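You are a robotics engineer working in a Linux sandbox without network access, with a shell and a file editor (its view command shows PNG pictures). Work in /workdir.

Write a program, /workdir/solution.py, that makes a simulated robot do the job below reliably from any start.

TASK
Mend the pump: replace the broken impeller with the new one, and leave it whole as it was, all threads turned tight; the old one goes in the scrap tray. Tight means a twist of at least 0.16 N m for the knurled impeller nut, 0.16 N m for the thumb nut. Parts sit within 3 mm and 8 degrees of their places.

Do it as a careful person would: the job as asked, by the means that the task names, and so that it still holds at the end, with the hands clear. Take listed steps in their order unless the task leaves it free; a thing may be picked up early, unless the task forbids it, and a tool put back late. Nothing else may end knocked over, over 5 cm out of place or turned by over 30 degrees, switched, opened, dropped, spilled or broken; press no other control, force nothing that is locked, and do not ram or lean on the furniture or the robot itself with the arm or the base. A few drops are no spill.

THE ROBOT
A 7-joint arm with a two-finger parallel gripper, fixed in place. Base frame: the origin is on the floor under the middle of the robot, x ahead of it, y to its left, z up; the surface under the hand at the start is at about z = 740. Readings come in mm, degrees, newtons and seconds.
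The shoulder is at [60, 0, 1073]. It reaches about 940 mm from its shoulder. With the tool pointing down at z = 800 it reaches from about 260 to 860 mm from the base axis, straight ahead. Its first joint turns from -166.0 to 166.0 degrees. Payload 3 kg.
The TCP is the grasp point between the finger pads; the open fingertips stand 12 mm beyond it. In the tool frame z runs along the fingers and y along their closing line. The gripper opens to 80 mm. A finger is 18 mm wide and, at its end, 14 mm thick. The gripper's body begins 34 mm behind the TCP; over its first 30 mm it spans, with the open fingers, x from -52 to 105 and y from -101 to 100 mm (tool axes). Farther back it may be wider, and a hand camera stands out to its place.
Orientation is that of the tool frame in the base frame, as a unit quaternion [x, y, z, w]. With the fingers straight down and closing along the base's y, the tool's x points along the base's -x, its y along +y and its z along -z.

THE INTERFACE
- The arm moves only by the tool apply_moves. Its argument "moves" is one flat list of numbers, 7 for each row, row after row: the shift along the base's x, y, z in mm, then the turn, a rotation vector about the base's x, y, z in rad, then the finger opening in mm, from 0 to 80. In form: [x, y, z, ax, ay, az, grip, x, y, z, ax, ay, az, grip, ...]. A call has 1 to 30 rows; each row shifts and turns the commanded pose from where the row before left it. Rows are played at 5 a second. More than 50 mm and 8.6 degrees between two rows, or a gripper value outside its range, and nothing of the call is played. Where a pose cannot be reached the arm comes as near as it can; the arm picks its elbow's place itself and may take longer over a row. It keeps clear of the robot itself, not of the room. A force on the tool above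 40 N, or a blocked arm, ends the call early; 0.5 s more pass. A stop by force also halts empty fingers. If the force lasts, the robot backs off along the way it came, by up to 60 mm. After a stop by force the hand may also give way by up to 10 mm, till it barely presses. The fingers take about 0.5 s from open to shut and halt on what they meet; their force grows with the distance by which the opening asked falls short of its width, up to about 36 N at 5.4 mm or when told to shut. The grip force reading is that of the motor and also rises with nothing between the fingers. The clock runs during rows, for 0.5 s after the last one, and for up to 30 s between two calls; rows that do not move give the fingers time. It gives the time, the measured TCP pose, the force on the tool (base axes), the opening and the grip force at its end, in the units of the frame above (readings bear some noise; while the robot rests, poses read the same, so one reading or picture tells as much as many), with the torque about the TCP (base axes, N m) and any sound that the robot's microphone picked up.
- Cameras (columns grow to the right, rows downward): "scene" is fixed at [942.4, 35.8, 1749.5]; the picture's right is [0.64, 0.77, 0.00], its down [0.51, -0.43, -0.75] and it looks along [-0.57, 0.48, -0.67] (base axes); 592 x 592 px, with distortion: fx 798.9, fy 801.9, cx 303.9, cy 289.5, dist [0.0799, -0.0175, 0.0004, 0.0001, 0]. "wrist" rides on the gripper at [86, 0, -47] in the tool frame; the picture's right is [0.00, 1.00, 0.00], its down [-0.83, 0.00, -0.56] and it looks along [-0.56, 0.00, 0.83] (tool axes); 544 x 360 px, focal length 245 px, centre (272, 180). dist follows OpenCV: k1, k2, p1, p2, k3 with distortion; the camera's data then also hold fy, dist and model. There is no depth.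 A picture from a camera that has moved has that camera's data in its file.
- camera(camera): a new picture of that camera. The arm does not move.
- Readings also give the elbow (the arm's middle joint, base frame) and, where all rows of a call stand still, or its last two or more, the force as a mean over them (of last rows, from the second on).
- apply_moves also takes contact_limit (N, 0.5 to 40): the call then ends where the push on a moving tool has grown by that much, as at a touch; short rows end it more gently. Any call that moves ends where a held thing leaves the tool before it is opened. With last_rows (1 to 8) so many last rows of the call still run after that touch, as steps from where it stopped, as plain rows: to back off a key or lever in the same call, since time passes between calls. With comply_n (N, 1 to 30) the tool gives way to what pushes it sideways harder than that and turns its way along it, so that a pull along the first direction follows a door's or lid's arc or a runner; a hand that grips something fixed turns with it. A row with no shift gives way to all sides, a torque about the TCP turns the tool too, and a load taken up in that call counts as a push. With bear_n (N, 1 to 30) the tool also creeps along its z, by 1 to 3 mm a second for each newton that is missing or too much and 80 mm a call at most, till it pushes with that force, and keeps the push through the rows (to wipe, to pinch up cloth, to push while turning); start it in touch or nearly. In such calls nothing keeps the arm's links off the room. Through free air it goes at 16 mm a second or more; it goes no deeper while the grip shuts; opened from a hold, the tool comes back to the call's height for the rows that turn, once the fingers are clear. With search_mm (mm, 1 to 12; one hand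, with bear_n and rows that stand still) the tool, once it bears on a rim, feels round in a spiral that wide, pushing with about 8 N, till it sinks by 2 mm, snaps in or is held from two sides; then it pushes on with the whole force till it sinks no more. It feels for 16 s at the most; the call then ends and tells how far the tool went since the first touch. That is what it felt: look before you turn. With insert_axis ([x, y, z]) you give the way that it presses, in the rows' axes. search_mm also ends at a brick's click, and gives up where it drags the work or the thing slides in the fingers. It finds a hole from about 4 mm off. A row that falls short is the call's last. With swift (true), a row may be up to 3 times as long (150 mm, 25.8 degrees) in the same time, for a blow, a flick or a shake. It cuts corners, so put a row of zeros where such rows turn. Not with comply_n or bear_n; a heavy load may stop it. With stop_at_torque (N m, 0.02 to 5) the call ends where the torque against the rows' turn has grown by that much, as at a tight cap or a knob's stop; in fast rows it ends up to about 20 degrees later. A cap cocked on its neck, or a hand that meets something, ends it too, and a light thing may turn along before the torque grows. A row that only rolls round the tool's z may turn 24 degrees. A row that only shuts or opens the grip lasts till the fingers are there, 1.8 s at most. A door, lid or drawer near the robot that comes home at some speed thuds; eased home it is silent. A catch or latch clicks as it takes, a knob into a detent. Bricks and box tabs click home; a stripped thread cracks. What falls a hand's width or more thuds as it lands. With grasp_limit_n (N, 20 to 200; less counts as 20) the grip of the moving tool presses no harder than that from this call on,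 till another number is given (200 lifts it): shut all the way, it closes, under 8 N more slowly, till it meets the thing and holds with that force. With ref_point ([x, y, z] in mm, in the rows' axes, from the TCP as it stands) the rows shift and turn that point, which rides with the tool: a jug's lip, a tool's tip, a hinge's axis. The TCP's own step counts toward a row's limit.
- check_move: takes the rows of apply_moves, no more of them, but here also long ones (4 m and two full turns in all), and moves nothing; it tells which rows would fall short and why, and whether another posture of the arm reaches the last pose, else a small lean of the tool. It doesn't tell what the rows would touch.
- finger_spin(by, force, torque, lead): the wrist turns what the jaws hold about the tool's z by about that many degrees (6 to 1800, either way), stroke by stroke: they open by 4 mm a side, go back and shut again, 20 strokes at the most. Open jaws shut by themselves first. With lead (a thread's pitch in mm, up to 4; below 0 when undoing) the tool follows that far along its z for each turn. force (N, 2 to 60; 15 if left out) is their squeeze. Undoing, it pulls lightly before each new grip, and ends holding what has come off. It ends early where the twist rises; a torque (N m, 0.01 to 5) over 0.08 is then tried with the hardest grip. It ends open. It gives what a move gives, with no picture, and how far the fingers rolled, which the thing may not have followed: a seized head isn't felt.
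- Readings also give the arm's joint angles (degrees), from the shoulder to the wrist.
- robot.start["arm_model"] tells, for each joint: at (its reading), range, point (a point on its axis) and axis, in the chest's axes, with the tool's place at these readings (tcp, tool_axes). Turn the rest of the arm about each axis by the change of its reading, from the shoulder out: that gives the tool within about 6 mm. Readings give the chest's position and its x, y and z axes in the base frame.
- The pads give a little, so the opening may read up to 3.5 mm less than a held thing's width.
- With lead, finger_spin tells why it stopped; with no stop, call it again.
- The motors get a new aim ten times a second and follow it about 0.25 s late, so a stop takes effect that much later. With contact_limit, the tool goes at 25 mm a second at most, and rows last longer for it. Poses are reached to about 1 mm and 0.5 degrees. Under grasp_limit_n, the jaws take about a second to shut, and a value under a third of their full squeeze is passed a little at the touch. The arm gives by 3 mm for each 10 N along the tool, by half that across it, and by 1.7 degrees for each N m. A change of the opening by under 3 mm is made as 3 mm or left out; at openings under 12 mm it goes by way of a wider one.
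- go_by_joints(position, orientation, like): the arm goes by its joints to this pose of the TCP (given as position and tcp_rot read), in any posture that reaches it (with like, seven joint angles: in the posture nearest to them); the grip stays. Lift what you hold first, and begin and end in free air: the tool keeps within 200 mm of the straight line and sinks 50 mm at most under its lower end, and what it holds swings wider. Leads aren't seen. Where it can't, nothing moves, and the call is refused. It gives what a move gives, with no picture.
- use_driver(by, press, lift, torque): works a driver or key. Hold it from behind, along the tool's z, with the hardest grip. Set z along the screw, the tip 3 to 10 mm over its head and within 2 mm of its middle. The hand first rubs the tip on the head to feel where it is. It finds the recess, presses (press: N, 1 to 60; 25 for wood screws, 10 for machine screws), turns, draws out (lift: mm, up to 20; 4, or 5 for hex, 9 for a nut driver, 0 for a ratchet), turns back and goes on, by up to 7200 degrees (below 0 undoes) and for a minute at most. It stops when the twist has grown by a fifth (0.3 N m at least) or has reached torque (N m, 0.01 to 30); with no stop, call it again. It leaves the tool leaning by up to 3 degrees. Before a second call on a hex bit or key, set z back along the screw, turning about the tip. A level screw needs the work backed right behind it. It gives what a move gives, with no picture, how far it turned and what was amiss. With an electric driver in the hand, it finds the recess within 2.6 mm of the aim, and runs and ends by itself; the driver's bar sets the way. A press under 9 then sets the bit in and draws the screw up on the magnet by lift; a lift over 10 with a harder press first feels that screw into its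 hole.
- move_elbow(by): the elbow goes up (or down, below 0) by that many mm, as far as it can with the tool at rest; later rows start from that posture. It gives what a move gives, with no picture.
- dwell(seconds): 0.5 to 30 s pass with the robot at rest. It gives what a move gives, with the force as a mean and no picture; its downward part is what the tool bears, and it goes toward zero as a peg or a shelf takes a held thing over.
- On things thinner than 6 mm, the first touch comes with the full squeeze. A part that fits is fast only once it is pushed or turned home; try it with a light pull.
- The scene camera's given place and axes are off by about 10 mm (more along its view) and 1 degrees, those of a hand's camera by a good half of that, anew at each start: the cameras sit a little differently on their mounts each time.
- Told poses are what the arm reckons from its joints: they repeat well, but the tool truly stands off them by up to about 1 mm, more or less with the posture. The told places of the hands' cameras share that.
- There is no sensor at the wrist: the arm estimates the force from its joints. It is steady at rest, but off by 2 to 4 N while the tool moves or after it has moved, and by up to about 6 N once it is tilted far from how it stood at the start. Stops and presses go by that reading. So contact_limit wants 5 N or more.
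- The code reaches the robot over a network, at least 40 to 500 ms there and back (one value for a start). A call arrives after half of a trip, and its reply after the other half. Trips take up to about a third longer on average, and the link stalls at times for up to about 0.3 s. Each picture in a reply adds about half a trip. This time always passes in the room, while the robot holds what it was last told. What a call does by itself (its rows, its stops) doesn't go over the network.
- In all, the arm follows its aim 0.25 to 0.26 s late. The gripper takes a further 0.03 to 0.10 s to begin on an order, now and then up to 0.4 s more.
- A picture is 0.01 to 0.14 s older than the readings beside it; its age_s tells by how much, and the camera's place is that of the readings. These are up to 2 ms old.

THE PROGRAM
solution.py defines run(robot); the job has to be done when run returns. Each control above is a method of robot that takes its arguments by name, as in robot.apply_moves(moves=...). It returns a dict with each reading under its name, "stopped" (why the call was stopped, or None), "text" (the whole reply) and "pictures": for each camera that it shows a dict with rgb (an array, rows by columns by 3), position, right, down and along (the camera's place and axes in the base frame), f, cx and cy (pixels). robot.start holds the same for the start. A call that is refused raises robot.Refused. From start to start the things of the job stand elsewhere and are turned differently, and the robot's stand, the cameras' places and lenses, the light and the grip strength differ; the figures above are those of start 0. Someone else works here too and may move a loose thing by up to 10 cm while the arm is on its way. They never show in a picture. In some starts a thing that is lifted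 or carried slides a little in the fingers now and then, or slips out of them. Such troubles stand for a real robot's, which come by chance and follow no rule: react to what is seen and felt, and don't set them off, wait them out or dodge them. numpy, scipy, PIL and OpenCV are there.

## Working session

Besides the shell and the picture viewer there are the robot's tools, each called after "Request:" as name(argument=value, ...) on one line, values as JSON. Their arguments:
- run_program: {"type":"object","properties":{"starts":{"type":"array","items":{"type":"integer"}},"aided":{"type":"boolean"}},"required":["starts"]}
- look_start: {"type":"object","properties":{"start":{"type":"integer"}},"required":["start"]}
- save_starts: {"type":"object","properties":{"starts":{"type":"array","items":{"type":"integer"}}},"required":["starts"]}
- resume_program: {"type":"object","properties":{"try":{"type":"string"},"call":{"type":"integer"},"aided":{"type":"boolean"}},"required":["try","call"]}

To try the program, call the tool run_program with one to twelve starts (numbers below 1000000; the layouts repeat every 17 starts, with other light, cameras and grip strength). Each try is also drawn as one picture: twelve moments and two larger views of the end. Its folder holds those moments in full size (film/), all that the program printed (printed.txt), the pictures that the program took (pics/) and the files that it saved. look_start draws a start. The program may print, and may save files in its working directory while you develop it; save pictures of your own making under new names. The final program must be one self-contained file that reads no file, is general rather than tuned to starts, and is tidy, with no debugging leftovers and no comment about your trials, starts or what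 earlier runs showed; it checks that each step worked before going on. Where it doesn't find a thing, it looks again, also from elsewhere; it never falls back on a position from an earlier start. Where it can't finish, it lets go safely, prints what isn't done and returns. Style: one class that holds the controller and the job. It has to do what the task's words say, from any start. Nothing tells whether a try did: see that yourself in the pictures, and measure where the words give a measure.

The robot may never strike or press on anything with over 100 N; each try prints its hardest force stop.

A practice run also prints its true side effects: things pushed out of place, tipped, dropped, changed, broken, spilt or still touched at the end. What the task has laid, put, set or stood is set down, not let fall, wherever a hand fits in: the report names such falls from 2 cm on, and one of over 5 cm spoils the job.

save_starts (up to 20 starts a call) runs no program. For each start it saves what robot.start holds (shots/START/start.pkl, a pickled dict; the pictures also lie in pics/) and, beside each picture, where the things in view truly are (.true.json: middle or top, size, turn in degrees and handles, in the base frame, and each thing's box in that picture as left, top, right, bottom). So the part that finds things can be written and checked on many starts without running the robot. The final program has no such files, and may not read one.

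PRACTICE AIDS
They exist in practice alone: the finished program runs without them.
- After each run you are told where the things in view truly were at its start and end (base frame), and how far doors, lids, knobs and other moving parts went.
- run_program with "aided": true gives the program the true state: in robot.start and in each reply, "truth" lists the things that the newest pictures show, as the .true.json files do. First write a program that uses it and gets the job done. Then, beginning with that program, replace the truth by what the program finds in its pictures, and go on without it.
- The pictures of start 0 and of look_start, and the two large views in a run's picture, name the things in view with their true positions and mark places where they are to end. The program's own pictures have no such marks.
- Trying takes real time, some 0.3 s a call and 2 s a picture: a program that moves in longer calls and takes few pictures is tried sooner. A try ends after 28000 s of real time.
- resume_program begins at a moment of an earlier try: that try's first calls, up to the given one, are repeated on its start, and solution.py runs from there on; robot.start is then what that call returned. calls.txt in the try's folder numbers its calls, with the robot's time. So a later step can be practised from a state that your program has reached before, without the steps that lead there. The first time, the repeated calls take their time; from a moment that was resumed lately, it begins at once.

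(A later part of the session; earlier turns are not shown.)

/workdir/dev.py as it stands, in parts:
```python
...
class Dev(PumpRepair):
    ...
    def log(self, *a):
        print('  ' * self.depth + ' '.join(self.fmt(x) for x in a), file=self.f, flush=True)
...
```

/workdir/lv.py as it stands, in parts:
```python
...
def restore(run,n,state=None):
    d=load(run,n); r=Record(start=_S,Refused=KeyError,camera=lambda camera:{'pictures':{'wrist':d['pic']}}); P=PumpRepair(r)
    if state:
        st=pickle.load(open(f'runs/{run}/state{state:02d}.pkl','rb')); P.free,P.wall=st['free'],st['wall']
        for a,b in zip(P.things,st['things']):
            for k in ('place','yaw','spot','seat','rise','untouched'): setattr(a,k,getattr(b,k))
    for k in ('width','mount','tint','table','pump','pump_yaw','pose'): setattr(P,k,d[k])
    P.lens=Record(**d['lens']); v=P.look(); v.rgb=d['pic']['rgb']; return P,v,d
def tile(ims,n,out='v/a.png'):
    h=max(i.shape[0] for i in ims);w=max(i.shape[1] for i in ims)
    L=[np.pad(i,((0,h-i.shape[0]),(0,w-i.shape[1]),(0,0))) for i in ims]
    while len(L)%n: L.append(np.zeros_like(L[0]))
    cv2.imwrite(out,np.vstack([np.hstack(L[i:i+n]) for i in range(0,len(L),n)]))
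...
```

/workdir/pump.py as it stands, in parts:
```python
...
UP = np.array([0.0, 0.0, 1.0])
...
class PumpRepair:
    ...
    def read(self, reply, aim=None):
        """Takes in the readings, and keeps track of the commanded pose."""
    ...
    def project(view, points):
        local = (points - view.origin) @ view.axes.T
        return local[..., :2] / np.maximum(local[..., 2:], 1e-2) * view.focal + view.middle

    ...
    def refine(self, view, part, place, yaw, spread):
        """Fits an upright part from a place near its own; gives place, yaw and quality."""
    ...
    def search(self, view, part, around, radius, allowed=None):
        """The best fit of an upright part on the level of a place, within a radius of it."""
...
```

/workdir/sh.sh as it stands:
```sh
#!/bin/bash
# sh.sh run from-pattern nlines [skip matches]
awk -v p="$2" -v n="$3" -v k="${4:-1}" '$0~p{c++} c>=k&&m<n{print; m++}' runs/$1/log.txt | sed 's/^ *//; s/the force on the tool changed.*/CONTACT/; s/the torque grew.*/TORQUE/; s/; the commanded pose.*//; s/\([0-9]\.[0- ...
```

```bash
cd /workdir; grep -n "seat thumb" runs/037_start14/log.txt | cut -c1-260; for s in 4 9 12; do echo == $s; grep -n -i "above 40\|force on the tool went\|stopped.*force" runs/037_start$s/log.txt | grep -v "changed" | cut -c1-330; done
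```

```text
34:  seat thumb nut 1 True ([-0.6, -0.4, -0.1] 0.97) d [-0.6, -0.4, -0.1] truth [200.0, 769.0, 838.0] yaw 0.0 tilt 0 err [-0.8, 0.1, 0.2]
92:  seat thumb nut 2 True ([0.3, -1.6, -0.2] 0.96) d [0.3, -1.6, -0.2] truth [153.0, 688.0, 838.0] yaw 0.0 tilt 0 err [-0.2, -0.7, 0.1]
151:  seat thumb nut 3 True ([-1.1, 0.4, -0.0] 0.95) d [-1.1, 0.4, -0.0] truth [247.0, 688.0, 838.0] yaw 0.0 tilt 0 err [-2.1, 0.6, 0.2]
661:  seat thumb nut 3 False ([0.4, -0.0, -0.4] 0.47) d [0.0, 0.0, 6.4] truth [247.0, 688.0, 838.0] yaw 109.0 tilt 0 err [-2.1, 0.6, 6.6]
668:  seat thumb nut 3 False ([0.3, -0.0, 0.2] 0.43) d [0.0, 0.0, 6.4] truth [247.0, 688.0, 838.0] yaw 109.0 tilt 0 err [-2.1, 0.6, 6.6]
708:  seat thumb nut 3 False ([0.5, -0.1, -0.5] 0.53) d [0.0, 0.0, 6.4] truth [247.0, 688.0, 838.0] yaw 109.0 tilt 0 err [-2.1, 0.6, 6.6]
== 4
445:      #336 588.20 12r [0.0, 0.0, -13.7] a0 g0 {'contact_limit': 5.5} -> (149.70 665.10 837.40) F (3.00 -0.80 0.10) Tz 0.12 w 21.60 gf 39.20 j3 44.70 stopped in row 9: the force on the tool passed its limit at 40 N (the readings are from after the stop); the commanded pose is now the measured one
== 9
654:    #481 863.10 9r [0.0, -0.2, 0.2] a-190 g0  -> (484.40 276.80 850.40) F (1.80 0.20 -1.90) Tz 0.11 w 23.90 gf 36.20 j3 -2.00 stopped in row 7: the force on the tool passed its limit at 40 N (the readings are from after the stop); the commanded pose is now the measured one
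723:    #536 992.00 10r [0.0, 0.0, -0.5] a190 g36  -> (416.80 342.50 850.30) F (0.80 -0.40 -3.40) Tz -0.15 w 36.30 gf 0.10 j3 12.60 stopped in row 10: the force on the tool passed its limit at 40 N (the readings are from after the stop); the commanded pose is now the measured one
== 12
448:    #335 602.80 15r [0.0, 0.0, 0.0] a0 g14 {'bear_n': 28} -> (149.60 565.80 826.20) F (0.40 1.10 2.20) Tz -0.09 w 14.60 gf 0.10 j3 37.70 stopped in row 6: the force on the tool passed its limit at 40 N (the readings are from after the stop); the commanded pose is now the measured one
713:    #535 1034.30 10r [0.0, 0.0, 0.0] a190 g36  -> (103.80 536.40 850.30) F (0.00 0.20 0.40) Tz -0.11 w 35.80 gf 0.00 j3 9.80 stopped in row 8: the force on the tool passed its limit at 40 N (the readings are from after the stop); the commanded pose is now the measured one
```

```bash
cd /workdir && for s in 0 1 2 3 4 5 7 8 9 12 13 14; do echo == $s; grep "seat " runs/037_start$s/log.txt | tail -n +8 | grep -v ">on_seat" | sed 's/^ *//' | cut -c1-190; done
```

```text
== 0
seat new impeller True ([0.2, 0.5, -0.3] 0.87) d [0.2, 0.5, 0.2] truth [200.0, 665.0, 786.5] yaw 0.0 tilt 0 err [-0.5, 0.9, 1.0]
seat impeller nut True ([-0.1, 0.0, 0.8] 0.83) d [-0.1, 0.0, -0.2] truth [200.0, 665.0, 814.0] yaw 117.0 tilt 0 err [-0.4, 0.2, 0.0]
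seat suction plate True ([0.4, 0.4, -0.0] 0.85) d [0.4, 0.4, -0.0] truth [201.0, 666.0, 805.5] yaw 0.0 tilt 0 err [-1.0, -0.1, 0.8]
seat strainer cage True ([0.1, 0.5, 0.4] 0.90) d [0.1, 0.5, -0.1] truth [200.0, 666.0, 809.5] yaw 0.0 tilt 0 err [-0.5, -0.1, 0.6]
seat thumb nut 3 True ([0.2, -0.0, -0.4] 0.95) d [0.2, -0.0, -0.4] truth [247.0, 638.0, 838.0] yaw 122.0 tilt 0 err [-0.7, 0.8, -0.1]
seat thumb nut 2 True ([-0.0, 0.1, 0.0] 0.97) d [-0.0, 0.1, 0.5] truth [153.0, 638.0, 838.0] yaw 123.0 tilt 0 err [-0.2, -0.1, 0.8]
seat thumb nut 1 True ([0.0, 0.0, 0.0] 0.97) d [0.0, 0.0, 0.0] truth [200.0, 719.0, 838.0] yaw 61.0 tilt 0 err [-0.5, 0.4, 0.3]
== 1
seat broken impeller True ([-0.2, 0.3, 0.1] 0.86) d [-0.2, 0.3, 0.1] truth [0.0, 615.0, 786.5] yaw 0.0 tilt 0 err [-1.2, -0.1, 0.1]
seat new impeller True ([-0.1, 0.4, 0.5] 0.85) d [-0.1, 0.4, 0.5] truth [0.0, 615.0, 786.5] yaw -120.0 tilt 0 err [-1.2, 0.0, 0.5]
seat impeller nut True ([-0.1, -0.0, 0.5] 0.86) d [-0.1, -0.0, -0.5] truth [0.0, 615.0, 814.0] yaw 115.0 tilt 0 err [-1.2, 0.0, -1.0]
seat suction plate True ([-0.2, 0.1, 0.1] 0.86) d [-0.2, 0.1, 0.1] truth [-1.0, 615.0, 805.5] yaw 0.0 tilt 0 err [-0.5, -0.2, 0.1]
seat strainer cage True ([-0.1, 0.4, 0.4] 0.87) d [-0.1, 0.4, -0.1] truth [0.0, 616.0, 809.5] yaw 0.0 tilt 0 err [-1.3, -0.7, -0.1]
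seat thumb nut 3 True ([0.2, 0.1, 0.0] 0.95) d [0.2, 0.1, 0.5] truth [47.0, 588.0, 838.0] yaw 108.0 tilt 0 err [-1.2, -0.4, 0.0]
seat thumb nut 2 True ([-0.1, 0.0, -0.2] 0.94) d [-0.1, 0.0, 0.3] truth [-47.0, 588.0, 838.0] yaw 114.0 tilt 0 err [-0.9, -0.3, -0.2]
seat thumb nut 1 True ([-0.2, -0.0, 0.1] 0.94) d [-0.2, -0.0, 0.6] truth [0.0, 669.0, 838.0] yaw 109.0 tilt 0 err [-1.2, -0.3, 0.1]
== 2
seat new impeller True ([0.2, 0.3, -1.5] 0.83) d [0.2, 0.3, -0.5] truth [50.0, 715.0, 786.5] yaw 120.0 tilt 0 err [0.4, 0.1, -0.1]
seat impeller nut True ([0.0, 0.0, 0.6] 0.81) d [0.0, 0.0, 0.1] truth [50.0, 715.0, 814.0] yaw 116.0 tilt 0 err [0.0, -0.4, -0.0]
seat suction plate True ([-0.0, 0.2, 0.0] 0.84) d [-0.0, 0.2, 0.0] truth [50.0, 715.0, 805.5] yaw 0.0 tilt 0 err [0.5, 0.2, 0.4]
seat strainer cage True ([-0.5, -0.1, 0.4] 0.87) d [-0.5, -0.1, -0.1] truth [49.0, 715.0, 809.5] yaw 0.0 tilt 0 err [0.7, -0.2, 0.2]
seat thumb nut 3 True ([-0.1, 0.0, -0.3] 0.93) d [-0.1, 0.0, 0.2] truth [97.0, 688.0, 838.0] yaw 110.0 tilt 0 err [-0.2, -0.1, 0.1]
seat thumb nut 2 True ([0.1, 0.1, -0.0] 0.96) d [0.1, 0.1, 0.5] truth [3.0, 688.0, 838.0] yaw 112.0 tilt 0 err [0.5, -0.1, 0.3]
seat thumb nut 1 True ([-0.0, 0.0, -0.0] 0.97) d [-0.0, 0.0, 0.5] truth [50.0, 769.0, 838.0] yaw 111.0 tilt 0 err [0.3, -0.2, 0.3]
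== 3
seat new impeller True ([0.1, 0.5, -2.1] 0.88) d [0.1, 0.5, -0.1] truth [200.0, 715.0, 786.5] yaw 120.0 tilt 0 err [-0.0, 0.5, 0.7]
seat impeller nut True ([0.1, 0.0, 0.9] 0.77) d [0.1, 0.0, -0.1] truth [200.0, 715.0, 814.0] yaw 116.0 tilt 0 err [-0.0, -0.2, 0.1]
seat suction plate True ([0.2, 0.5, -0.5] 0.81) d [0.2, 0.5, 0.0] truth [200.0, 716.0, 805.5] yaw 0.0 tilt 0 err [0.3, -0.5, 0.8]
seat strainer cage True ([0.3, 0.4, 0.3] 0.81) d [0.3, 0.4, -0.2] truth [200.0, 715.0, 809.5] yaw 0.0 tilt 0 err [0.3, 0.4, 0.6]
seat thumb nut 3 True ([-0.2, 0.0, 0.0] 0.93) d [-0.2, 0.0, -0.5] truth [247.0, 688.0, 838.0] yaw 108.0 tilt 0 err [-0.5, 0.0, -0.2]
seat thumb nut 2 True ([0.0, -0.0, -0.4] 0.94) d [0.0, -0.0, -0.4] truth [153.0, 688.0, 838.0] yaw 106.0 tilt 0 err [0.4, 0.0, -0.2]
seat thumb nut 1 True ([-0.1, -0.0, -0.2] 0.94) d [-0.1, -0.0, -1.2] truth [200.0, 769.0, 838.0] yaw 107.0 tilt 0 err [-0.1, -0.0, -1.0]
== 4
seat new impeller True ([-0.1, 0.6, 0.1] 0.85) d [-0.1, 0.6, 0.1] truth [150.0, 665.0, 786.5] yaw 120.0 tilt 0 err [-0.2, 0.2, 0.4]
seat impeller nut True ([-0.1, 0.0, 0.7] 0.89) d [-0.1, 0.0, -0.8] truth [150.0, 665.0, 814.0] yaw 122.0 tilt 0 err [-0.3, -0.4, -0.9]
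seat suction plate True ([0.0, 0.4, -0.3] 0.89) d [0.0, 0.4, -0.3] truth [150.0, 666.0, 805.5] yaw 0.0 tilt 0 err [-0.5, -0.7, 0.0]
seat strainer cage True ([0.4, 0.6, -0.2] 0.80) d [0.4, 0.6, -0.2] truth [151.0, 666.0, 809.5] yaw 0.0 tilt 0 err [-0.8, -0.7, 0.1]
seat thumb nut 3 True ([0.1, 0.0, -0.4] 0.94) d [0.1, 0.0, 0.1] truth [197.0, 638.0, 838.0] yaw 111.0 tilt 0 err [-0.3, -0.5, -0.1]
seat thumb nut 2 True ([-0.3, -0.0, -0.3] 0.94) d [-0.3, -0.0, 0.2] truth [103.0, 638.0, 838.0] yaw 49.0 tilt 0 err [0.1, -0.6, -0.0]
seat thumb nut 1 True ([-0.4, -0.0, -0.2] 0.97) d [-0.4, -0.0, 0.3] truth [150.0, 719.0, 838.0] yaw 113.0 tilt 0 err [-0.1, -0.3, 0.1]
== 5
seat impeller nut True ([0.1, -0.1, -0.0] 0.86) d [0.1, -0.1, -0.0] truth [100.0, 615.0, 814.0] yaw 0.0 tilt 0 err [-0.2, 0.0, 0.5]
seat broken impeller True ([-0.1, 0.2, 0.0] 0.87) d [-0.1, 0.2, 0.0] truth [100.0, 615.0, 786.5] yaw 0.0 tilt 0 err [-0.4, 0.3, 1.0]
seat new impeller True ([-0.1, 0.5, 0.4] 0.85) d [-0.1, 0.5, -0.1] truth [100.0, 615.0, 786.5] yaw 0.0 tilt 0 err [-0.4, 0.6, 0.9]
seat impeller nut True ([-0.1, 0.0, 0.7] 0.86) d [-0.1, 0.0, 0.2] truth [100.0, 615.0, 814.0] yaw 116.0 tilt 0 err [-0.3, 0.1, 0.7]
seat suction plate True ([-0.3, 0.3, -0.3] 0.86) d [-0.3, 0.3, 0.2] truth [100.0, 615.0, 805.5] yaw 0.0 tilt 0 err [-0.7, 0.4, 1.2]
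seat strainer cage True ([0.0, 0.3, -0.2] 0.85) d [0.0, 0.3, -0.2] truth [100.0, 616.0, 809.5] yaw 0.0 tilt 0 err [-0.2, -0.5, 0.8]
seat thumb nut 3 True ([-0.2, 0.0, -0.2] 0.95) d [-0.2, 0.0, -0.2] truth [147.0, 588.0, 838.0] yaw 108.0 tilt 0 err [-0.7, 0.2, 0.3]
seat thumb nut 2 True ([-0.1, -0.0, -0.6] 0.95) d [-0.1, -0.0, -0.1] truth [53.0, 588.0, 838.0] yaw 109.0 tilt 0 err [-0.2, 0.2, 0.4]
seat thumb nut 1 True ([-0.0, -0.0, -1.0] 0.96) d [-0.0, -0.0, 0.5] truth [100.0, 669.0, 838.0] yaw 148.0 tilt 0 err [-0.5, -0.2, 1.0]
== 7
seat new impeller True ([0.1, 0.5, -0.1] 0.87) d [0.1, 0.5, -0.1] truth [150.0, 715.0, 786.5] yaw 0.0 tilt 0 err [0.8, -0.2, 0.3]
seat impeller nut True ([0.2, 0.1, 0.8] 0.80) d [0.2, 0.1, 0.3] truth [150.0, 715.0, 814.0] yaw 117.0 tilt 0 err [0.6, -1.4, 0.1]
seat suction plate True ([-0.3, 0.7, -0.7] 0.89) d [-0.3, 0.7, -0.2] truth [150.0, 716.0, 805.5] yaw 0.0 tilt 0 err [0.2, -0.9, 0.2]
seat strainer cage True ([-0.2, -0.5, 1.4] 0.85) d [-0.2, -0.5, -0.1] truth [149.0, 714.0, 809.5] yaw 0.0 tilt 0 err [1.2, -0.3, 0.3]
seat thumb nut 3 True ([-0.1, 0.0, -0.1] 0.96) d [-0.1, 0.0, -0.1] truth [197.0, 688.0, 838.0] yaw 110.0 tilt 0 err [0.3, -0.8, -0.2]
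seat thumb nut 2 True ([0.0, 0.0, -0.5] 0.96) d [0.0, 0.0, -0.0] truth [103.0, 688.0, 838.0] yaw 102.0 tilt 0 err [1.0, -0.7, -0.2]
seat thumb nut 1 True ([0.4, 0.1, -0.4] 0.96) d [0.4, 0.1, -0.4] truth [150.0, 769.0, 838.0] yaw 113.0 tilt 0 err [0.6, -0.6, -0.5]
== 8
seat new impeller True ([-0.0, 0.2, -0.9] 0.85) d [-0.0, 0.2, 0.1] truth [50.0, 615.0, 786.5] yaw 120.0 tilt 0 err [-0.2, -0.1, -0.1]
seat impeller nut True ([0.1, 0.0, 0.0] 0.85) d [0.1, 0.0, 0.5] truth [50.0, 615.0, 814.0] yaw 116.0 tilt 0 err [0.1, -0.8, -0.2]
seat suction plate True ([-0.3, -0.6, 0.8] 0.77) d [-0.3, -0.6, -0.2] truth [49.0, 615.0, 805.5] yaw 0.0 tilt 0 err [0.3, -0.5, -0.4]
seat strainer cage True ([0.3, 0.1, 0.4] 0.86) d [0.3, 0.1, -0.6] truth [51.0, 615.0, 809.5] yaw 0.0 tilt 0 err [-0.4, 0.1, -0.8]
seat thumb nut 3 True ([-0.0, -0.0, -0.1] 0.95) d [-0.0, -0.0, 0.4] truth [97.0, 588.0, 838.0] yaw 58.0 tilt 0 err [-0.4, -0.4, -0.3]
seat thumb nut 2 True ([-0.3, -0.2, -0.2] 0.95) d [-0.3, -0.2, -0.2] truth [3.0, 588.0, 838.0] yaw 113.0 tilt 0 err [0.3, -0.0, -0.9]
seat thumb nut 1 True ([0.2, 0.0, -0.4] 0.96) d [0.2, 0.0, 0.1] truth [50.0, 669.0, 838.0] yaw 62.0 tilt 0 err [-0.1, -0.3, -0.6]
== 9
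seat new impeller True ([0.4, 0.5, -0.6] 0.79) d [0.4, 0.5, -0.1] truth [470.0, 329.0, 786.5] yaw -164.0 tilt 0 err [-0.2, -0.0, -0.4]
seat impeller nut True ([0.0, 0.1, 1.1] 0.80) d [0.0, 0.1, -0.9] truth [470.0, 329.0, 814.0] yaw 72.0 tilt 0 err [0.1, -0.4, -1.7]
seat suction plate True ([0.1, 0.3, -0.0] 0.91) d [0.1, 0.3, -0.5] truth [470.0, 330.0, 805.5] yaw -45.0 tilt 0 err [-0.7, -0.3, -0.9]
seat strainer cage True ([-0.5, 0.3, 0.5] 0.87) d [-0.5, 0.3, 0.0] truth [471.0, 328.0, 809.5] yaw -45.0 tilt 0 err [-0.7, 0.2, -0.3]
seat thumb nut 3 True ([0.1, -0.1, 0.0] 0.95) d [0.1, -0.1, 0.0] truth [484.0, 277.0, 838.0] yaw -32.0 tilt 0 err [-0.2, -0.5, -0.8]
seat thumb nut 2 True ([0.2, -0.1, -0.6] 0.94) d [0.2, -0.1, 0.4] truth [418.0, 343.0, 838.0] yaw 61.0 tilt 0 err [-0.4, -0.6, -0.5]
seat thumb nut 1 True ([-0.0, 0.1, -0.1] 0.97) d [-0.0, 0.1, 0.4] truth [508.0, 367.0, 838.0] yaw 66.0 tilt 0 err [-0.4, -0.2, -0.4]
== 12
seat broken impeller True ([0.2, 0.0, -0.1] 0.82) d [0.2, 0.0, -0.1] truth [150.0, 565.0, 786.5] yaw 0.0 tilt 0 err [0.4, -0.2, 0.1]
seat new impeller True ([0.2, 0.4, 0.4] 0.84) d [0.2, 0.4, -0.1] truth [150.0, 565.0, 786.5] yaw -180.0 tilt 0 err [0.4, 0.1, 0.2]
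seat impeller nut True ([0.0, 0.0, 1.0] 0.88) d [0.0, 0.0, -0.0] truth [150.0, 565.0, 814.0] yaw 118.0 tilt 0 err [0.1, -0.5, -0.3]
seat suction plate True ([-0.1, -0.2, 0.8] 0.83) d [-0.1, -0.2, -0.2] truth [150.0, 565.0, 805.5] yaw 1.0 tilt 0 err [0.1, -0.5, 0.1]
seat strainer cage True ([0.0, 0.3, 0.5] 0.85) d [0.0, 0.3, -0.5] truth [150.0, 565.0, 809.5] yaw 0.0 tilt 0 err [0.1, 0.1, -0.2]
seat thumb nut 3 True ([0.0, -0.0, -0.2] 0.94) d [0.0, -0.0, -0.2] truth [197.0, 538.0, 838.0] yaw 108.0 tilt 0 err [0.1, -0.2, -0.4]
seat thumb nut 2 True ([0.1, 0.0, -0.2] 0.96) d [0.1, 0.0, 0.3] truth [103.0, 538.0, 838.0] yaw 74.0 tilt 0 err [0.5, -0.5, -0.0]
seat thumb nut 1 True ([0.0, 0.0, -0.1] 0.96) d [0.0, 0.0, 0.4] truth [150.0, 619.0, 838.0] yaw 59.0 tilt 0 err [0.2, -0.6, 0.1]
== 13
seat broken impeller True ([0.0, -0.2, -0.1] 0.76) d [0.0, -0.2, -0.1] truth [200.0, 665.0, 786.5] yaw 0.0 tilt 0 err [-0.8, 0.1, 0.2]
seat new impeller True ([-0.0, 0.2, -0.5] 0.75) d [-0.0, 0.2, 0.0] truth [200.0, 665.0, 786.5] yaw -177.0 tilt 0 err [-0.9, 0.5, 0.2]
seat impeller nut True ([-0.4, -0.0, 0.3] 0.74) d [-0.4, -0.0, 0.8] truth [200.0, 665.0, 814.0] yaw 120.0 tilt 0 err [-0.5, -0.2, 0.5]
seat suction plate True ([0.0, 0.2, 0.1] 0.89) d [0.0, 0.2, -0.4] truth [200.0, 665.0, 805.5] yaw 0.0 tilt 0 err [-1.2, 0.1, -0.2]
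seat strainer cage True ([-0.2, 0.3, 0.6] 0.88) d [-0.2, 0.3, 0.1] truth [201.0, 666.0, 809.5] yaw 0.0 tilt 0 err [-1.4, -0.1, 0.3]
seat thumb nut 3 True ([0.7, -0.0, -0.8] 0.95) d [0.7, -0.0, 0.2] truth [247.0, 638.0, 838.0] yaw 82.0 tilt 0 err [-1.5, 0.4, -0.0]
seat thumb nut 2 True ([-0.2, -0.0, -0.4] 0.94) d [-0.2, -0.0, -0.4] truth [153.0, 638.0, 838.0] yaw 93.0 tilt 0 err [-0.8, 0.5, -0.7]
seat thumb nut 1 True ([0.0, 0.1, -0.8] 0.93) d [0.0, 0.1, 1.2] truth [200.0, 719.0, 838.0] yaw 26.0 tilt 0 err [-1.0, -0.3, 1.0]
== 14
seat new impeller True ([-0.2, 0.3, -0.5] 0.87) d [-0.2, 0.3, -1.0] truth [200.0, 715.0, 786.5] yaw -60.0 tilt 0 err [-0.8, 0.8, -0.3]
seat impeller nut True ([-0.1, 0.0, -0.1] 0.82) d [-0.1, 0.0, 0.9] truth [200.0, 715.0, 814.0] yaw 118.0 tilt 0 err [-0.9, -0.8, 1.1]
seat suction plate True ([0.2, 0.2, 0.3] 0.89) d [0.2, 0.2, -0.2] truth [201.0, 715.0, 805.5] yaw 0.0 tilt 0 err [-0.6, 0.4, 0.6]
seat strainer cage True ([-0.3, 0.5, 0.2] 0.88) d [-0.3, 0.5, -0.8] truth [199.0, 716.0, 809.5] yaw 0.0 tilt 0 err [-0.4, -0.2, -0.0]
seat thumb nut 3 False ([0.4, -0.0, -0.4] 0.47) d [0.0, 0.0, 6.4] truth [247.0, 688.0, 838.0] yaw 109.0 tilt 0 err [-2.1, 0.6, 6.6]
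seat thumb nut 3 False ([0.3, -0.0, 0.2] 0.43) d [0.0, 0.0, 6.4] truth [247.0, 688.0, 838.0] yaw 109.0 tilt 0 err [-2.1, 0.6, 6.6]
seat thumb nut 3 False ([0.5, -0.1, -0.5] 0.53) d [0.0, 0.0, 6.4] truth [247.0, 688.0, 838.0] yaw 109.0 tilt 0 err [-2.1, 0.6, 6.6]
```

```bash
cd /workdir && W=200 ./sh.sh 037_start5 '>put_on thumb nut 1' 150 | grep -v "LOOK" | cut -c1-200
```

```text
>put_on thumb nut 1
>pick thumb nut 1
#536 1226.8 16r [-68.0, 101.1, -95.9] a-103 g36  -> (-15.8 688.8 830.6) F (-2.3 -2.0 -0.5) Tz 0.14 w 35.8 
search thumb nut 1 view71 R 10 ([-15.3, 689.4, 740.5] -0.46 0.81) truth [-15.0, 689.0, 740.0] yaw -36.0 tilt 0 err [-0.3, 0.4, 0.5] t 0.01
>reach_down thumb nut 1 [-15.3, 689.4, 756.1, -1.4, -0.4, -15.0]
#538 1228.7 1r [0.0, 0.3, 0.0] a0 g36  -> (-15.9 688.9 830.9) F (-2.3 -2.1 -0.2) Tz 0.14 w 35.8 
#539 1230.0 2r [0.2, 0.1, -56.3] a0 g36  -> (-15.3 689.3 775.5) F (-1.3 0.3 -1.3) Tz 0.13 w 35.8 
#540 1231.7 4r [0.0, 0.0, -17.8] a0 g36 cl8} -> (-15.3 689.6 757.4) F (-1.9 -0.9 -0.6) Tz 0.11 w 35.8 
>settle [-15.3, 689.4, 756.1, -1.4, -0.4, -15.0]
#541 1232.8 1r [0.0, -0.0, -1.1] a0 g36  -> (-15.5 689.5 756.4) F (-2.4 -1.4 -0.2) Tz 0.2 w 35.8 
#542 1234.2 1r [0.0, 0.0, 0.0] a0 g0  -> (-15.5 689.5 756.4) F (-2.1 -1.8 -0.1) Tz 0.21 w 23.8 
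grip thumb nut 1 state [3.9, -0.0, 15.4, -15.0, 1.0] slide 0.0 first ([3.7, -0.1, 15.5, -14.1, 1.0] 0.84) fits (([3.7, -0.1, 15.5, -14.1, 1.0] 0.84))  truth [-15.0, 690.0, 740.0] yaw -35.0 tilt 0 err 
>slip_on thumb nut 1
#544 1242.2 30r [115.1, -20.6, 121.7] a192 g0  -> (100.1 669.8 878.6) F (-2.6 -0.1 -1.8) Tz 0.12 w 23.8 
grip thumb nut 1 state [3.9, -0.0, 15.4, -15.0, 1.0] slide 0.0 first ([3.7, -0.1, 15.5, -14.1, 1.0] 0.84) fits (([3.7, -0.0, 15.5, -14.2, 1.0] 0.77))  truth [100.0, 670.0, 862.0] yaw 160.0 tilt 1 err 
>park
>set_down [-60.0, 535.0, 740.5]
#546 1247.6 19r [-159.9, -134.3, -72.7] a-120 g0  -> (-60.8 535.3 805.3) F (-1.5 -1.8 -1.6) Tz 0.09 w 23.8 
grip thumb nut 1 state [3.9, -0.0, 15.4, -15.0, 1.0] slide 0.0 first ([3.7, -0.1, 15.5, -14.1, 1.0] 0.84) fits (([3.8, -0.0, 15.4, -14.1, 1.0] 0.8))  truth [-60.0, 535.0, 789.0] yaw 40.0 tilt 1 err [-
#548 1249.4 1r [0.2, -0.2, 0.0] a-0 g0  -> (-60.0 534.7 805.3) F (-1.8 -1.9 -1.5) Tz -0.05 w 23.8 
#549 1254.7 23r [0.0, 0.0, -56.9] a0 g0 cl6} -> (-60.3 535.5 756.5) F (-2.3 -1.9 -0.4) Tz -0.06 w 23.8 stopped in row 22: CONTACT
#550 1256.1 1r [0.0, 0.0, 0.0] a0 g36  -> (-60.3 535.4 756.5) F (-2.4 -1.8 -1.2) Tz -0.06 w 35.8 
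#551 1257.6 3r [0.0, 0.0, 75.0] a0 g36  -> (-60.5 534.5 831.7) F (-2.6 -2.5 -2.7) Tz -0.13 w 35.8 
#552 1259.0 2r [12.9, 42.5, -0.1] a-0 g36  -> (-48.0 577.3 831.8) F (-2.8 -2.3 -2.5) Tz 0.07 w 35.8 
search thumb nut 1 view75 R 25 ([-60.7, 535.3, 740.5] 74.81 0.99) truth [-60.0, 535.0, 740.0] yaw 40.0 tilt 0 err [-0.7, 0.3, 0.5] t 0.01
TROUBLE RuntimeError('the thumb nut 1 needs a new grip')
scene truth [["suction plate", [100.0, 615.0, 815.0], 0], ["strainer cage", [100.0, 615.0, 831.0], 0], ["thumb nut", [-60.0, 535.0, 747.0], 0], ["thumb nut", [53.0, 588.0, 845.0], 0], ["thumb nut", [1
#555 1262.3 dwell {'seconds': 1.0} -> (-47.6 577.1 831.8) F (-3.2 -2.4 -2.5) Tz 0.06 w 35.8 
#556 1263.6 1r [0.0, 0.0, 0.0] a0 g46  -> (-47.7 577.1 831.8) F (-3.0 -2.6 -2.6) Tz 0.05 w 45.8 
#557 1265.0 2r [0.0, 0.0, 48.7] a0 g46  -> (-47.8 576.9 880.1) F (-1.4 -1.0 -0.6) Tz -0.12 w 45.8 
>put_on thumb nut 1
>pick thumb nut 1
#558 1267.1 5r [-13.0, -41.7, -51.4] a-15 g36  -> (-60.6 535.9 828.0) F (-0.7 -2.1 -1.4) Tz 0.13 w 35.8 
search thumb nut 1 view76 R 10 ([-60.1, 535.2, 740.5] 74.81 1.0) truth [-60.0, 535.0, 740.0] yaw 40.0 tilt 0 err [-0.1, 0.2, 0.5] t 0.01
>reach_down thumb nut 1 [-60.1, 535.2, 754.0, 58.6, 0.0, 0.0]
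#560 1268.9 1r [0.5, -0.3, 0.0] a0 g36  -> (-59.7 535.4 828.4) F (-1.0 -2.0 -1.0) Tz 0.03 w 35.8 
#561 1270.3 2r [-0.1, -0.0, -56.1] a0 g36  -> (-60.5 535.5 772.8) F (-2.4 -1.7 -0.7) Tz 0.14 w 35.8 
#562 1272.0 4r [0.0, 0.0, -17.6] a0 g36 cl8} -> (-60.1 535.8 755.1) F (-1.5 -1.9 0.0) Tz 0.19 w 35.8 
>settle [-60.1, 535.2, 754.0, 58.6, 0.0, 0.0]
#563 1273.2 1r [0.1, -0.2, -1.0] a0 g36  -> (-60.2 535.9 753.9) F (-1.0 -2.0 0.6) Tz 0.21 w 35.8 
#564 1274.3 1r [0.1, -0.5, 0.1] a0 g36  -> (-60.7 534.7 753.8) F (-1.2 -1.7 0.3) Tz 0.14 w 35.8 
#565 1275.4 1r [0.4, 0.4, 0.1] a0 g36  -> (-59.2 535.3 753.8) F (-1.4 -2.2 0.4) Tz 0.13 w 35.8 
#566 1276.5 1r [-0.6, -0.0, 0.1] a0 g36  -> (-60.4 535.2 753.8) F (-1.4 -2.0 0.8) Tz 0.07 w 35.8 
#567 1277.9 1r [0.0, 0.0, 0.0] a0 g0  -> (-60.4 535.0 753.6) F (-1.7 -1.9 0.5) Tz 0.07 w 23.8 
grip thumb nut 1 state [-0.4, -0.0, 13.1, 0.0, 16.2] slide 0.0 first ([-1.1, -0.0, 13.3, 0.8, 16.2] 1.0) fits (([-1.1, -0.0, 13.3, 0.8, 16.2] 1.0))  truth [-60.0, 535.0, 740.0] yaw 40.0 tilt 0 err [-0
>slip_on thumb nut 1
#569 1284.0 22r [160.3, 133.7, 121.2] a135 g0  -> (100.0 669.7 875.0) F (-2.2 -0.8 -2.0) Tz 0.05 w 23.8 
grip thumb nut 1 state [-0.9, -0.0, 15.9, 0.0, 16.2] slide 2.85 first ([-1.6, -0.1, 16.1, 1.0, 16.2] 0.97) fits (([0.3, -0.1, 13.7, 0.9, 16.2] 0.28)) ([-1.6, -0.1, 16.1, 1.0, 16.2] 0.97) truth [100.0,
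>settle [100.4, 669.0, 869.9, 193.6, 0.0, 0.0]
#571 1285.9 1r [0.4, -0.1, -5.2] a0 g0  -> (99.7 669.2 869.9) F (-1.9 -1.3 -1.4) Tz 0.08 w 23.8 
#572 1287.0 1r [0.5, -0.1, 0.0] a-0 g0  -> (100.8 669.2 870.3) F (-1.9 -0.5 -1.5) Tz 0.1 w 23.8 
#573 1288.2 1r [-0.3, -0.1, -0.3] a-0 g0  -> (100.7 668.7 869.0) F (-1.9 -0.6 -1.1) Tz 0.07 w 23.8 
#574 1289.3 1r [-0.2, 0.2, 0.6] a0 g0  -> (99.7 669.4 870.4) F (-2.2 -0.3 -1.2) Tz 0.08 w 23.8 
#575 1290.5 1r [0.5, -0.3, -0.3] a0 g0  -> (100.6 668.9 870.0) F (-2.4 0.0 -1.0) Tz 0.0 w 23.8 
>sink thumb nut 1 [100.4, 669.0, 854.4, 193.6, 0.0, 0.0]
#576 1293.4 11r [0.0, 0.0, -12.5] a0 g0 cl5.5} -> (100.0 668.9 860.4) F (-1.8 -0.6 0.0) Tz 0.17 w 23.8 stopped in row 10: CONTACT
#577 1294.8 1r [0.0, 0.0, 0.0] a0 g36  -> (100.0 668.9 860.4) F (-1.8 -0.9 -0.1) Tz 0.15 w 35.8 
>run_down thumb nut 1
#578 1296.3 3r [-0.5, -0.1, -2.7] a0 g36  -> (100.3 669.1 858.5) F (-1.5 -0.3 0.2) Tz 0.09 w 35.8 
#579 1299.3 9r [-0.2, -0.1, -0.2] a-190 g0  -> (99.0 668.9 857.8) F (-5.5 0.1 1.5) Tz 0.13 w 23.8 
#580 1302.6 10r [0.0, 0.0, -0.5] a190 g36  -> (99.8 668.9 857.2) F (-2.7 -2.6 -1.4) Tz 0.01 w 35.8 
#581 1305.5 9r [0.0, 0.0, 0.0] a-190 g0  -> (99.1 669.1 856.5) F (-4.3 1.5 -1.0) Tz 0.17 w 23.8 
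#582 1308.8 10r [0.0, 0.0, -0.5] a190 g36  -> (99.9 668.8 856.3) F (-2.0 -0.3 -1.3) Tz -0.05 w 35.8 
#583 1311.8 9r [-0.1, -0.0, 0.1] a-190 g0  -> (99.5 668.8 855.8) F (-6.4 2.4 -0.9) Tz 0.12 w 24.0 
#584 1315.1 10r [0.0, 0.0, -0.5] a190 g36  -> (100.0 668.3 856.1) F (-2.3 -1.7 -1.8) Tz 0.04 w 36.0 
#585 1318.0 9r [-0.1, 0.1, 0.0] a-190 g0  -> (99.2 668.8 855.3) F (-3.3 2.4 0.2) Tz -0.05 w 24.2 
#586 1321.3 10r [0.0, 0.0, -0.5] a190 g36  -> (99.9 668.4 854.4) F (-1.4 -1.0 -0.9) Tz -0.08 w 36.2 
#587 1324.2 9r [-0.1, 0.1, 0.4] a-190 g0  -> (99.6 668.9 854.1) F (-3.4 2.6 -1.5) Tz 0.05 w 24.0 
#588 1327.3 10r [0.0, 0.0, -0.5] a190 g36  -> (99.7 669.3 854.1) F (-1.1 -2.6 -2.4) Tz -0.04 w 36.0 
#589 1330.2 9r [-0.1, -0.2, 0.3] a-190 g0  -> (99.0 669.1 853.3) F (-3.3 1.8 -0.1) Tz -0.08 w 24.0 
#590 1333.8 10r [0.2, -0.1, 0.0] a190 g36  -> (100.4 668.8 853.8) F (-1.5 -1.0 -0.6) Tz 0.06 w 36.0 
#591 1336.7 9r [-0.3, -0.0, 0.2] a-190 g0  -> (99.1 669.1 853.4) F (-6.6 2.3 -1.2) Tz 0.04 w 24.0 
#592 1340.0 10r [0.0, 0.0, -0.5] a190 g36  -> (100.3 669.0 853.6) F (-2.2 -1.6 -1.5) Tz 0.04 w 36.0 
#593 1342.9 9r [-0.2, -0.1, 0.1] a-190 g0  -> (99.1 669.1 852.9) F (-4.5 2.4 0.7) Tz 0.06 w 24.2 
#594 1346.1 10r [0.0, 0.0, -0.5] a190 g36  -> (100.4 669.2 852.4) F (-0.8 0.4 -2.1) Tz -0.04 w 36.2 
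#595 1349.0 9r [-0.3, -0.1, 0.3] a-190 g0  -> (98.9 669.1 851.7) F (-5.2 -2.6 -1.3) Tz -0.09 w 24.0 
#596 1352.2 10r [0.0, 0.0, -0.5] a190 g36  -> (100.5 668.5 851.3) F (-2.1 -0.1 -0.4) Tz 0.09 w 36.0 
#597 1355.1 9r [-0.3, 0.1, 0.5] a-190 g0  -> (99.0 669.1 850.9) F (-3.8 0.1 -1.4) Tz 0.03 w 23.8 
#598 1358.2 10r [0.0, 0.0, -0.5] a190 g36  -> (100.3 668.4 851.3) F (-1.6 -1.2 -1.2) Tz 0.01 w 35.8 
#599 1361.2 9r [-0.2, 0.1, 0.3] a-190 g0  -> (99.1 669.2 851.6) F (-5.0 0.2 -0.5) Tz 0.11 w 24.0 
#600 1364.3 10r [0.0, 0.0, -0.5] a190 g36  -> (100.4 668.9 850.7) F (-1.0 -1.3 -2.2) Tz 0.17 w 36.0 
#601 1367.2 9r [-0.3, -0.0, 0.4] a-190 g0  -> (100.5 669.2 851.2) F (-2.8 2.2 -2.4) Tz 0.31 w 24.0 
#602 1370.3 10r [0.0, 0.0, 0.0] a190 g36  -> (99.4 669.0 850.9) F (-2.3 -1.7 -0.4) Tz 0.04 w 36.0 
#603 1373.2 9r [0.0, -0.1, 0.3] a-190 g0  -> (100.5 669.2 851.2) F (-0.6 -0.3 -1.7) Tz 0.22 w 24.0 
#604 1376.3 10r [-0.3, -0.1, 0.2] a190 g36  -> (100.8 668.4 850.7) F (-2.3 -0.9 -1.5) Tz 0.09 w 36.0 
#605 1379.4 9r [-0.4, 0.1, 0.4] a-190 g0  -> (100.3 669.2 851.3) F (-1.4 -1.3 -0.6) Tz 0.14 w 24.0 
#606 1382.5 10r [-0.2, -0.1, 0.2] a190 g36  -> (99.2 669.4 850.9) F (-0.1 -2.4 -1.7) Tz 0.08 w 36.0 
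#607 1385.6 9r [0.1, -0.2, 0.3] a-190 g0  -> (100.5 669.1 851.0) F (-0.4 0.3 -0.3) Tz 0.28 w 24.0 
#608 1389.0 10r [-0.3, -0.1, 0.3] a190 g36  -> (99.2 668.9 850.7) F (-1.4 0.1 0.0) Tz 0.04 w 36.0 
#609 1391.9 9r [0.1, -0.0, 0.4] a-190 g0  -> (100.1 669.1 851.1) F (-1.2 1.3 -1.1) Tz 0.02 w 24.0 
>torque_down thumb nut 1
#610 1394.8 10r [-0.2, -0.1, 0.3] a190 g36  -> (99.3 668.7 851.4) F (-1.3 -1.2 -1.7) Tz 0.08 w 36.0 
#611 1407.0 finger_spin {'by': 120, 'force': 60, 'torque': 0.25} -> (100.3 669.0 850.7) F (-1.8 -2.4 -3.6) Tz 0.13 w 38.2 fingers rolled: 1.0 | strokes: 2 | stopped: the twist at the wrist rose to the
#612 1408.5 3r [-0.8, -0.2, 1.3] a3 g36  -> (99.4 669.1 851.8) F (-2.6 -1.5 -3.2) Tz -0.02 w 35.2 
#613 1411.5 9r [0.0, 0.0, 0.0] a-190 g0  -> (99.0 668.9 852.6) F (-3.8 -0.2 -0.9) Tz 0.07 w 24.0 
#614 1412.8 1r [0.0, 0.0, 0.0] a0 g36  -> (99.3 668.7 852.4) F (-2.4 -2.4 -0.3) Tz 0.08 w 36.0 
#615 1416.4 13r [0.2, 0.0, 74.8] a95 g36  -> (99.7 669.2 927.8) F (-1.5 -0.7 -2.3) Tz -0.03 w 36.0 
seat thumb nut 1 True ([-0.0, -0.0, -1.0] 0.96) d [-0.0, -0.0, 0.5] truth [100.0, 669.0, 838.0] yaw 148.0 tilt 0 err [-0.5, -0.2, 1.0]
STEP 15 call 616 time 1416.4 None 
>retighten thumb nut 3
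#617 1420.4 12r [47.0, -80.7, -45.2] a90 g36  -> (146.1 588.4 881.3) F (-2.5 1.6 0.2) Tz 0.12 w 36.0 
>reach_down thumb nut 3 [146.5, 588.2, 852.0, 188.6, 0.0, 0.0]
#618 1421.5 1r [0.1, -0.1, 0.0] a-0 g36  -> (146.3 588.5 881.3) F (-2.5 1.6 0.2) Tz 0.12 w 36.0 
#619 1422.7 1r [0.1, -0.1, -11.1] a0 g36  -> (146.5 588.6 870.5) F (-2.5 -0.1 -0.5) Tz 0.2 w 36.0 
#620 1424.4 4r [0.0, 0.0, -17.5] a0 g36 cl8} -> (146.4 588.6 852.8) F (-3.1 1.7 -0.5) Tz 0.2 w 36.0 
>settle [146.5, 588.2, 852.0, 188.6, 0.0, 0.0]
#621 1425.5 1r [0.0, -0.2, -0.9] a0 g36  -> (146.2 588.6 851.8) F (-3.3 1.5 -0.7) Tz 0.15 w 36.0 
#622 1426.7 1r [0.2, -0.3, 0.1] a0 g36  -> (146.7 587.7 852.1) F (-3.4 1.6 -1.9) Tz 0.18 w 36.0 
#623 1427.8 1r [-0.1, 0.3, -0.1] a0 g36  -> (146.7 587.7 852.0) F (-3.4 1.7 -2.7) Tz 0.0 w 36.0 
#624 1429.0 1r [-0.1, 0.3, -0.0] a0 g36  -> (146.4 588.6 852.0) F (-2.9 1.5 -3.5) Tz 0.1 w 36.0 
#625 1430.1 1r [0.1, -0.3, -0.0] a0 g36  -> (146.2 588.6 852.3) F (-2.4 0.8 -3.0) Tz 0.18 w 36.0 
>torque_down thumb nut 3
#626 1431.6 3r [0.1, -0.3, -0.1] a-0 g36  -> (146.8 588.1 852.1) F (-3.2 1.0 -3.6) Tz 0.03 w 36.0 
#627 1443.5 finger_spin {'by': 120, 'force': 60, 'torque': 0.25} -> (146.7 588.1 852.2) F (-1.7 -0.4 -1.1) Tz 0.01 w 38.0 fingers rolled: 2.0 | strokes: 2 | stopped: the twist at the wrist rose to the
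#628 1445.1 3r [-0.2, 0.1, -0.2] a4 g36  -> (146.9 587.9 852.2) F (-2.0 -0.6 -0.7) Tz 0.09 w 35.0 
#629 1448.1 9r [-0.1, 0.1, -0.1] a-190 g0  -> (146.6 588.0 852.6) F (-2.7 -3.0 0.0) Tz 0.35 w 23.5 
#630 1449.4 1r [0.0, 0.0, 0.0] a0 g36  -> (146.8 588.0 851.5) F (-1.9 -0.9 -1.0) Tz 0.13 w 35.5 
STEP 16 call 630 time 1449.4 None 
>retighten thumb nut 2
#631 1455.5 26r [-93.7, 0.0, 30.1] a199 g36  -> (54.1 587.7 883.2) F (-0.1 -1.1 -1.5) Tz 0.01 w 35.5 
>reach_down thumb nut 2 [52.9, 588.2, 852.0, 197.7, 0.0, 0.0]
#632 1456.7 1r [-0.4, 0.1, 0.0] a-0 g36  -> (53.3 588.5 883.2) F (-0.1 -1.6 -1.0) Tz 0.08 w 35.5 
#633 1457.8 1r [-0.1, -0.1, -12.1] a-0 g36  -> (53.2 588.4 871.2) F (-2.6 -1.5 -0.8) Tz 0.14 w 35.5 
#634 1459.6 4r [0.0, 0.0, -17.7] a0 g36 cl8} -> (53.4 588.3 853.3) F (-1.3 -2.1 0.6) Tz 0.14 w 35.5 
>settle [52.9, 588.2, 852.0, 197.7, 0.0, 0.0]
#635 1460.8 1r [-0.2, -0.1, -1.1] a-0 g36  -> (53.2 588.3 852.3) F (-1.4 -1.7 0.2) Tz 0.19 w 35.5 
>torque_down thumb nut 2
#636 1462.3 3r [-0.1, -0.0, -0.1] a0 g36  -> (53.3 588.3 852.3) F (-1.5 -1.6 0.3) Tz 0.19 w 35.5 
#637 1475.3 finger_spin {'by': 120, 'force': 60, 'torque': 0.25} -> (53.4 588.0 852.7) F (-0.8 -0.9 0.3) Tz 0.09 w 37.8 fingers rolled: 1.0 | strokes: 2 | stopped: the twist at the wrist rose to the t
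#638 1476.8 3r [-0.5, 0.2, -0.7] a10 g36  -> (52.7 588.5 852.2) F (-1.5 -0.5 -0.4) Tz 0.06 w 37.8 
#639 1479.8 9r [0.1, -0.1, -0.1] a-190 g0  -> (53.4 588.1 852.4) F (-0.7 -0.5 0.4) Tz 0.17 w 24.0 
#640 1480.9 1r [0.0, 0.0, 0.0] a0 g36  -> (52.1 588.6 852.4) F (-2.1 0.3 0.4) Tz 0.18 w 35.8 
STEP 17 call 640 time 1480.9 None 
>retighten thumb nut 1
#641 1486.9 25r [46.7, 80.5, 29.8] a186 g36  -> (97.9 670.3 882.5) F (-2.2 -1.3 -1.9) Tz 0.19 w 35.8 
>reach_down thumb nut 1 [99.5, 668.8, 852.0, 193.6, 0.0, 0.0]
#642 1488.0 1r [0.5, -0.5, 0.0] a0 g36  -> (98.9 669.6 882.4) F (-2.1 -0.5 -1.4) Tz 0.08 w 35.8 
#643 1489.2 1r [0.2, -0.2, -11.7] a0 g36  -> (98.4 669.0 871.5) F (-1.0 -0.8 -2.4) Tz 0.13 w 35.8 
#644 1490.9 4r [0.0, 0.0, -17.8] a0 g36 cl8} -> (98.3 669.0 852.8) F (-0.6 -0.8 -0.4) Tz 0.15 w 35.8 
>settle [99.5, 668.8, 852.0, 193.6, 0.0, 0.0]
#645 1492.0 1r [0.6, -0.1, -0.9] a0 g36  -> (99.4 668.6 852.0) F (-1.0 -1.6 -0.8) Tz 0.21 w 35.8 
```

```bash
cd /workdir && sed -n '148,151p;657,668p' runs/037_start14/log.txt | cut -c1-200; grep calib runs/037_start14/log.txt; python3 - <<'E'
from lv import *
import re
L=open('runs/037_start14/log.txt').read().split('\n')
ns=[int(re.search(r'LOOK (\d+)',L[i-2]).group(1)) for i in (151,661,668,708)]
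print(ns); ims=[]
for n in ns:
    P,v,d=restore('037_start14',n,1); nut=P.nuts[2]
    print(n,d['pic'].get('age_s'),np.round(v.tcp,1),np.round(d['pose'],1),P.refine(v,nut,P.search(v,nut,nut.seat,6)[0],0,[3,3,.1]))
    c=P.project(v,nut.seat+7*UP).astype(int); ims.append(cv2.resize(v.rgb[c[1]-50:c[1]+50,c[0]-50:c[0]+50,::-1],None,fx=3,fy=3,interpolation=cv2.INTER_CUBIC))
tile(ims,4)
print([t for t in d['truth'] if 'nut' in t['name']][0])
E
```

```text
    #117 LOOK 21 [454.8, 649.0, 940.0, 58.5, 0.0, -0.0]
  #118 227.00 7r [-209.1, 39.5, -13.4] a28 g36  -> (246.40 687.90 926.50) F (-1.10 0.00 0.00) Tz -0.16 w 36.00 gf 0.10 j3 23.50 
  #119 LOOK 22 [246.4, 687.9, 926.5, 86.9, 0.1, -0.2]
  seat thumb nut 3 True ([-1.1, 0.4, -0.0] 0.95) d [-1.1, 0.4, -0.0] truth [247.0, 688.0, 838.0] yaw 0.0 tilt 0 err [-2.1, 0.6, 0.2]
    #498 903.20 9r [0.0, -0.0, -0.0] a-190 g0  -> (244.30 688.70 851.90) F (1.70 2.00 0.10) Tz 0.00 w 23.80 gf 30.40 j3 -27.10 
    #499 904.20 1r [0.0, 0.0, 0.0] a0 g36  -> (245.40 688.40 851.90) F (-0.10 0.00 0.30) Tz -0.15 w 35.70 gf 0.00 j3 -27.10 
  #500 907.40 13r [-0.0, 0.1, 74.9] a95 g36  -> (244.80 688.60 926.80) F (-0.20 -0.50 -0.10) Tz -0.19 w 35.70 gf 0.00 j3 -13.20 
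  #501 LOOK 69 [244.8, 688.6, 926.8, 86.9, 0.2, -0.1]
  seat thumb nut 3 False ([0.4, -0.0, -0.4] 0.47) d [0.0, 0.0, 6.4] truth [247.0, 688.0, 838.0] yaw 109.0 tilt 0 err [-2.1, 0.6, 6.6]
TROUBLE RuntimeError('the thumb nut 3 is not seen on its seat')
scene truth [["suction plate", [201.0, 715.0, 815.0], 0], ["strainer cage", [200.0, 714.0, 831.0], 0], ["thumb nut", [75.0, 585.0, 747.0], 0], ["thumb nut", [140.0, 555.0, 747.0], 0], ["thumb nut", [2
#503 909.10 dwell {'seconds': 1.0} -> (245.00 688.50 926.70) F (-0.20 -0.50 -0.30) Tz -0.19 w 35.70 gf 0.00 j3 -13.30 
#504 910.10 1r [0.0, 0.0, 0.0] a0 g46  -> (245.00 688.50 926.70) F (-0.30 -0.60 -0.40) Tz -0.19 w 45.80 gf 0.10 j3 -13.30 
>put_on thumb nut 3
  #505 LOOK 70 [245.0, 688.5, 926.7, 86.6, 0.2, -0.1]
  seat thumb nut 3 False ([0.3, -0.0, 0.2] 0.43) d [0.0, 0.0, 6.4] truth [247.0, 688.0, 838.0] yaw 109.0 tilt 0 err [-2.1, 0.6, 6.6]
calib [2.3, 1.1, 2.1, -0.2, -0.3, -0.3] [199.3, 715.4, 745.2] -119.91 truth [200.0, 715.0, 809.5] yaw 0.0 tilt 0 err [-0.7, 0.4, 5.7]
calib [4.0, -2.1, 6.5, -0.2, 0.6, -0.9] [199.4, 715.5, 740.3] -120.42 truth [200.0, 715.0, 809.5] yaw 0.0 tilt 0 err [-0.6, 0.5, 0.8]
calib [4.0, -2.1, 6.5, -0.2, 0.6, -0.9] [199.4, 715.5, 740.2] -120.40 truth [200.0, 715.0, 809.5] yaw 0.0 tilt 0 err [-0.6, 0.5, 0.7]
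[22, 69, 70, 80]
22 0.129 [245.1 688.4 927. ] [ 2.464e+02  6.879e+02  9.265e+02  8.690e+01  1.000e-01 -2.000e-01] (array([244.90342846, 688.65096768, 838.23808839]), 0, np.float64(0.9601698510440779))
69 0.119 [244.8 688.7 927.2] [ 2.448e+02  6.886e+02  9.268e+02  8.690e+01  2.000e-01 -1.000e-01] (array([246.29639857, 688.03002217, 838.23865447]), 0, np.float64(0.9629629629629629))
70 0.115 [244.9 688.4 927.2] [ 2.450e+02  6.885e+02  9.267e+02  8.660e+01  2.000e-01 -1.000e-01] (array([246.29278671, 688.03845516, 838.23817951]), 0, np.float64(0.9506172839506173))
80 0.117 [244.5 688.8 926.6] [ 2.448e+02  6.887e+02  9.261e+02  8.690e+01  1.000e-01 -1.000e-01] (array([246.22187956, 688.18625392, 838.2456739 ]), 0, np.float64(0.9682541835455247))
{'name': 'thumb nut', 'centre': [75.0, 585.0, 747.0], 'size': [25.0, 25.0, 14.0], 'yaw': 21.0, 'tilt': 0, 'foot_top_z': [740.0, 754.0]}
```

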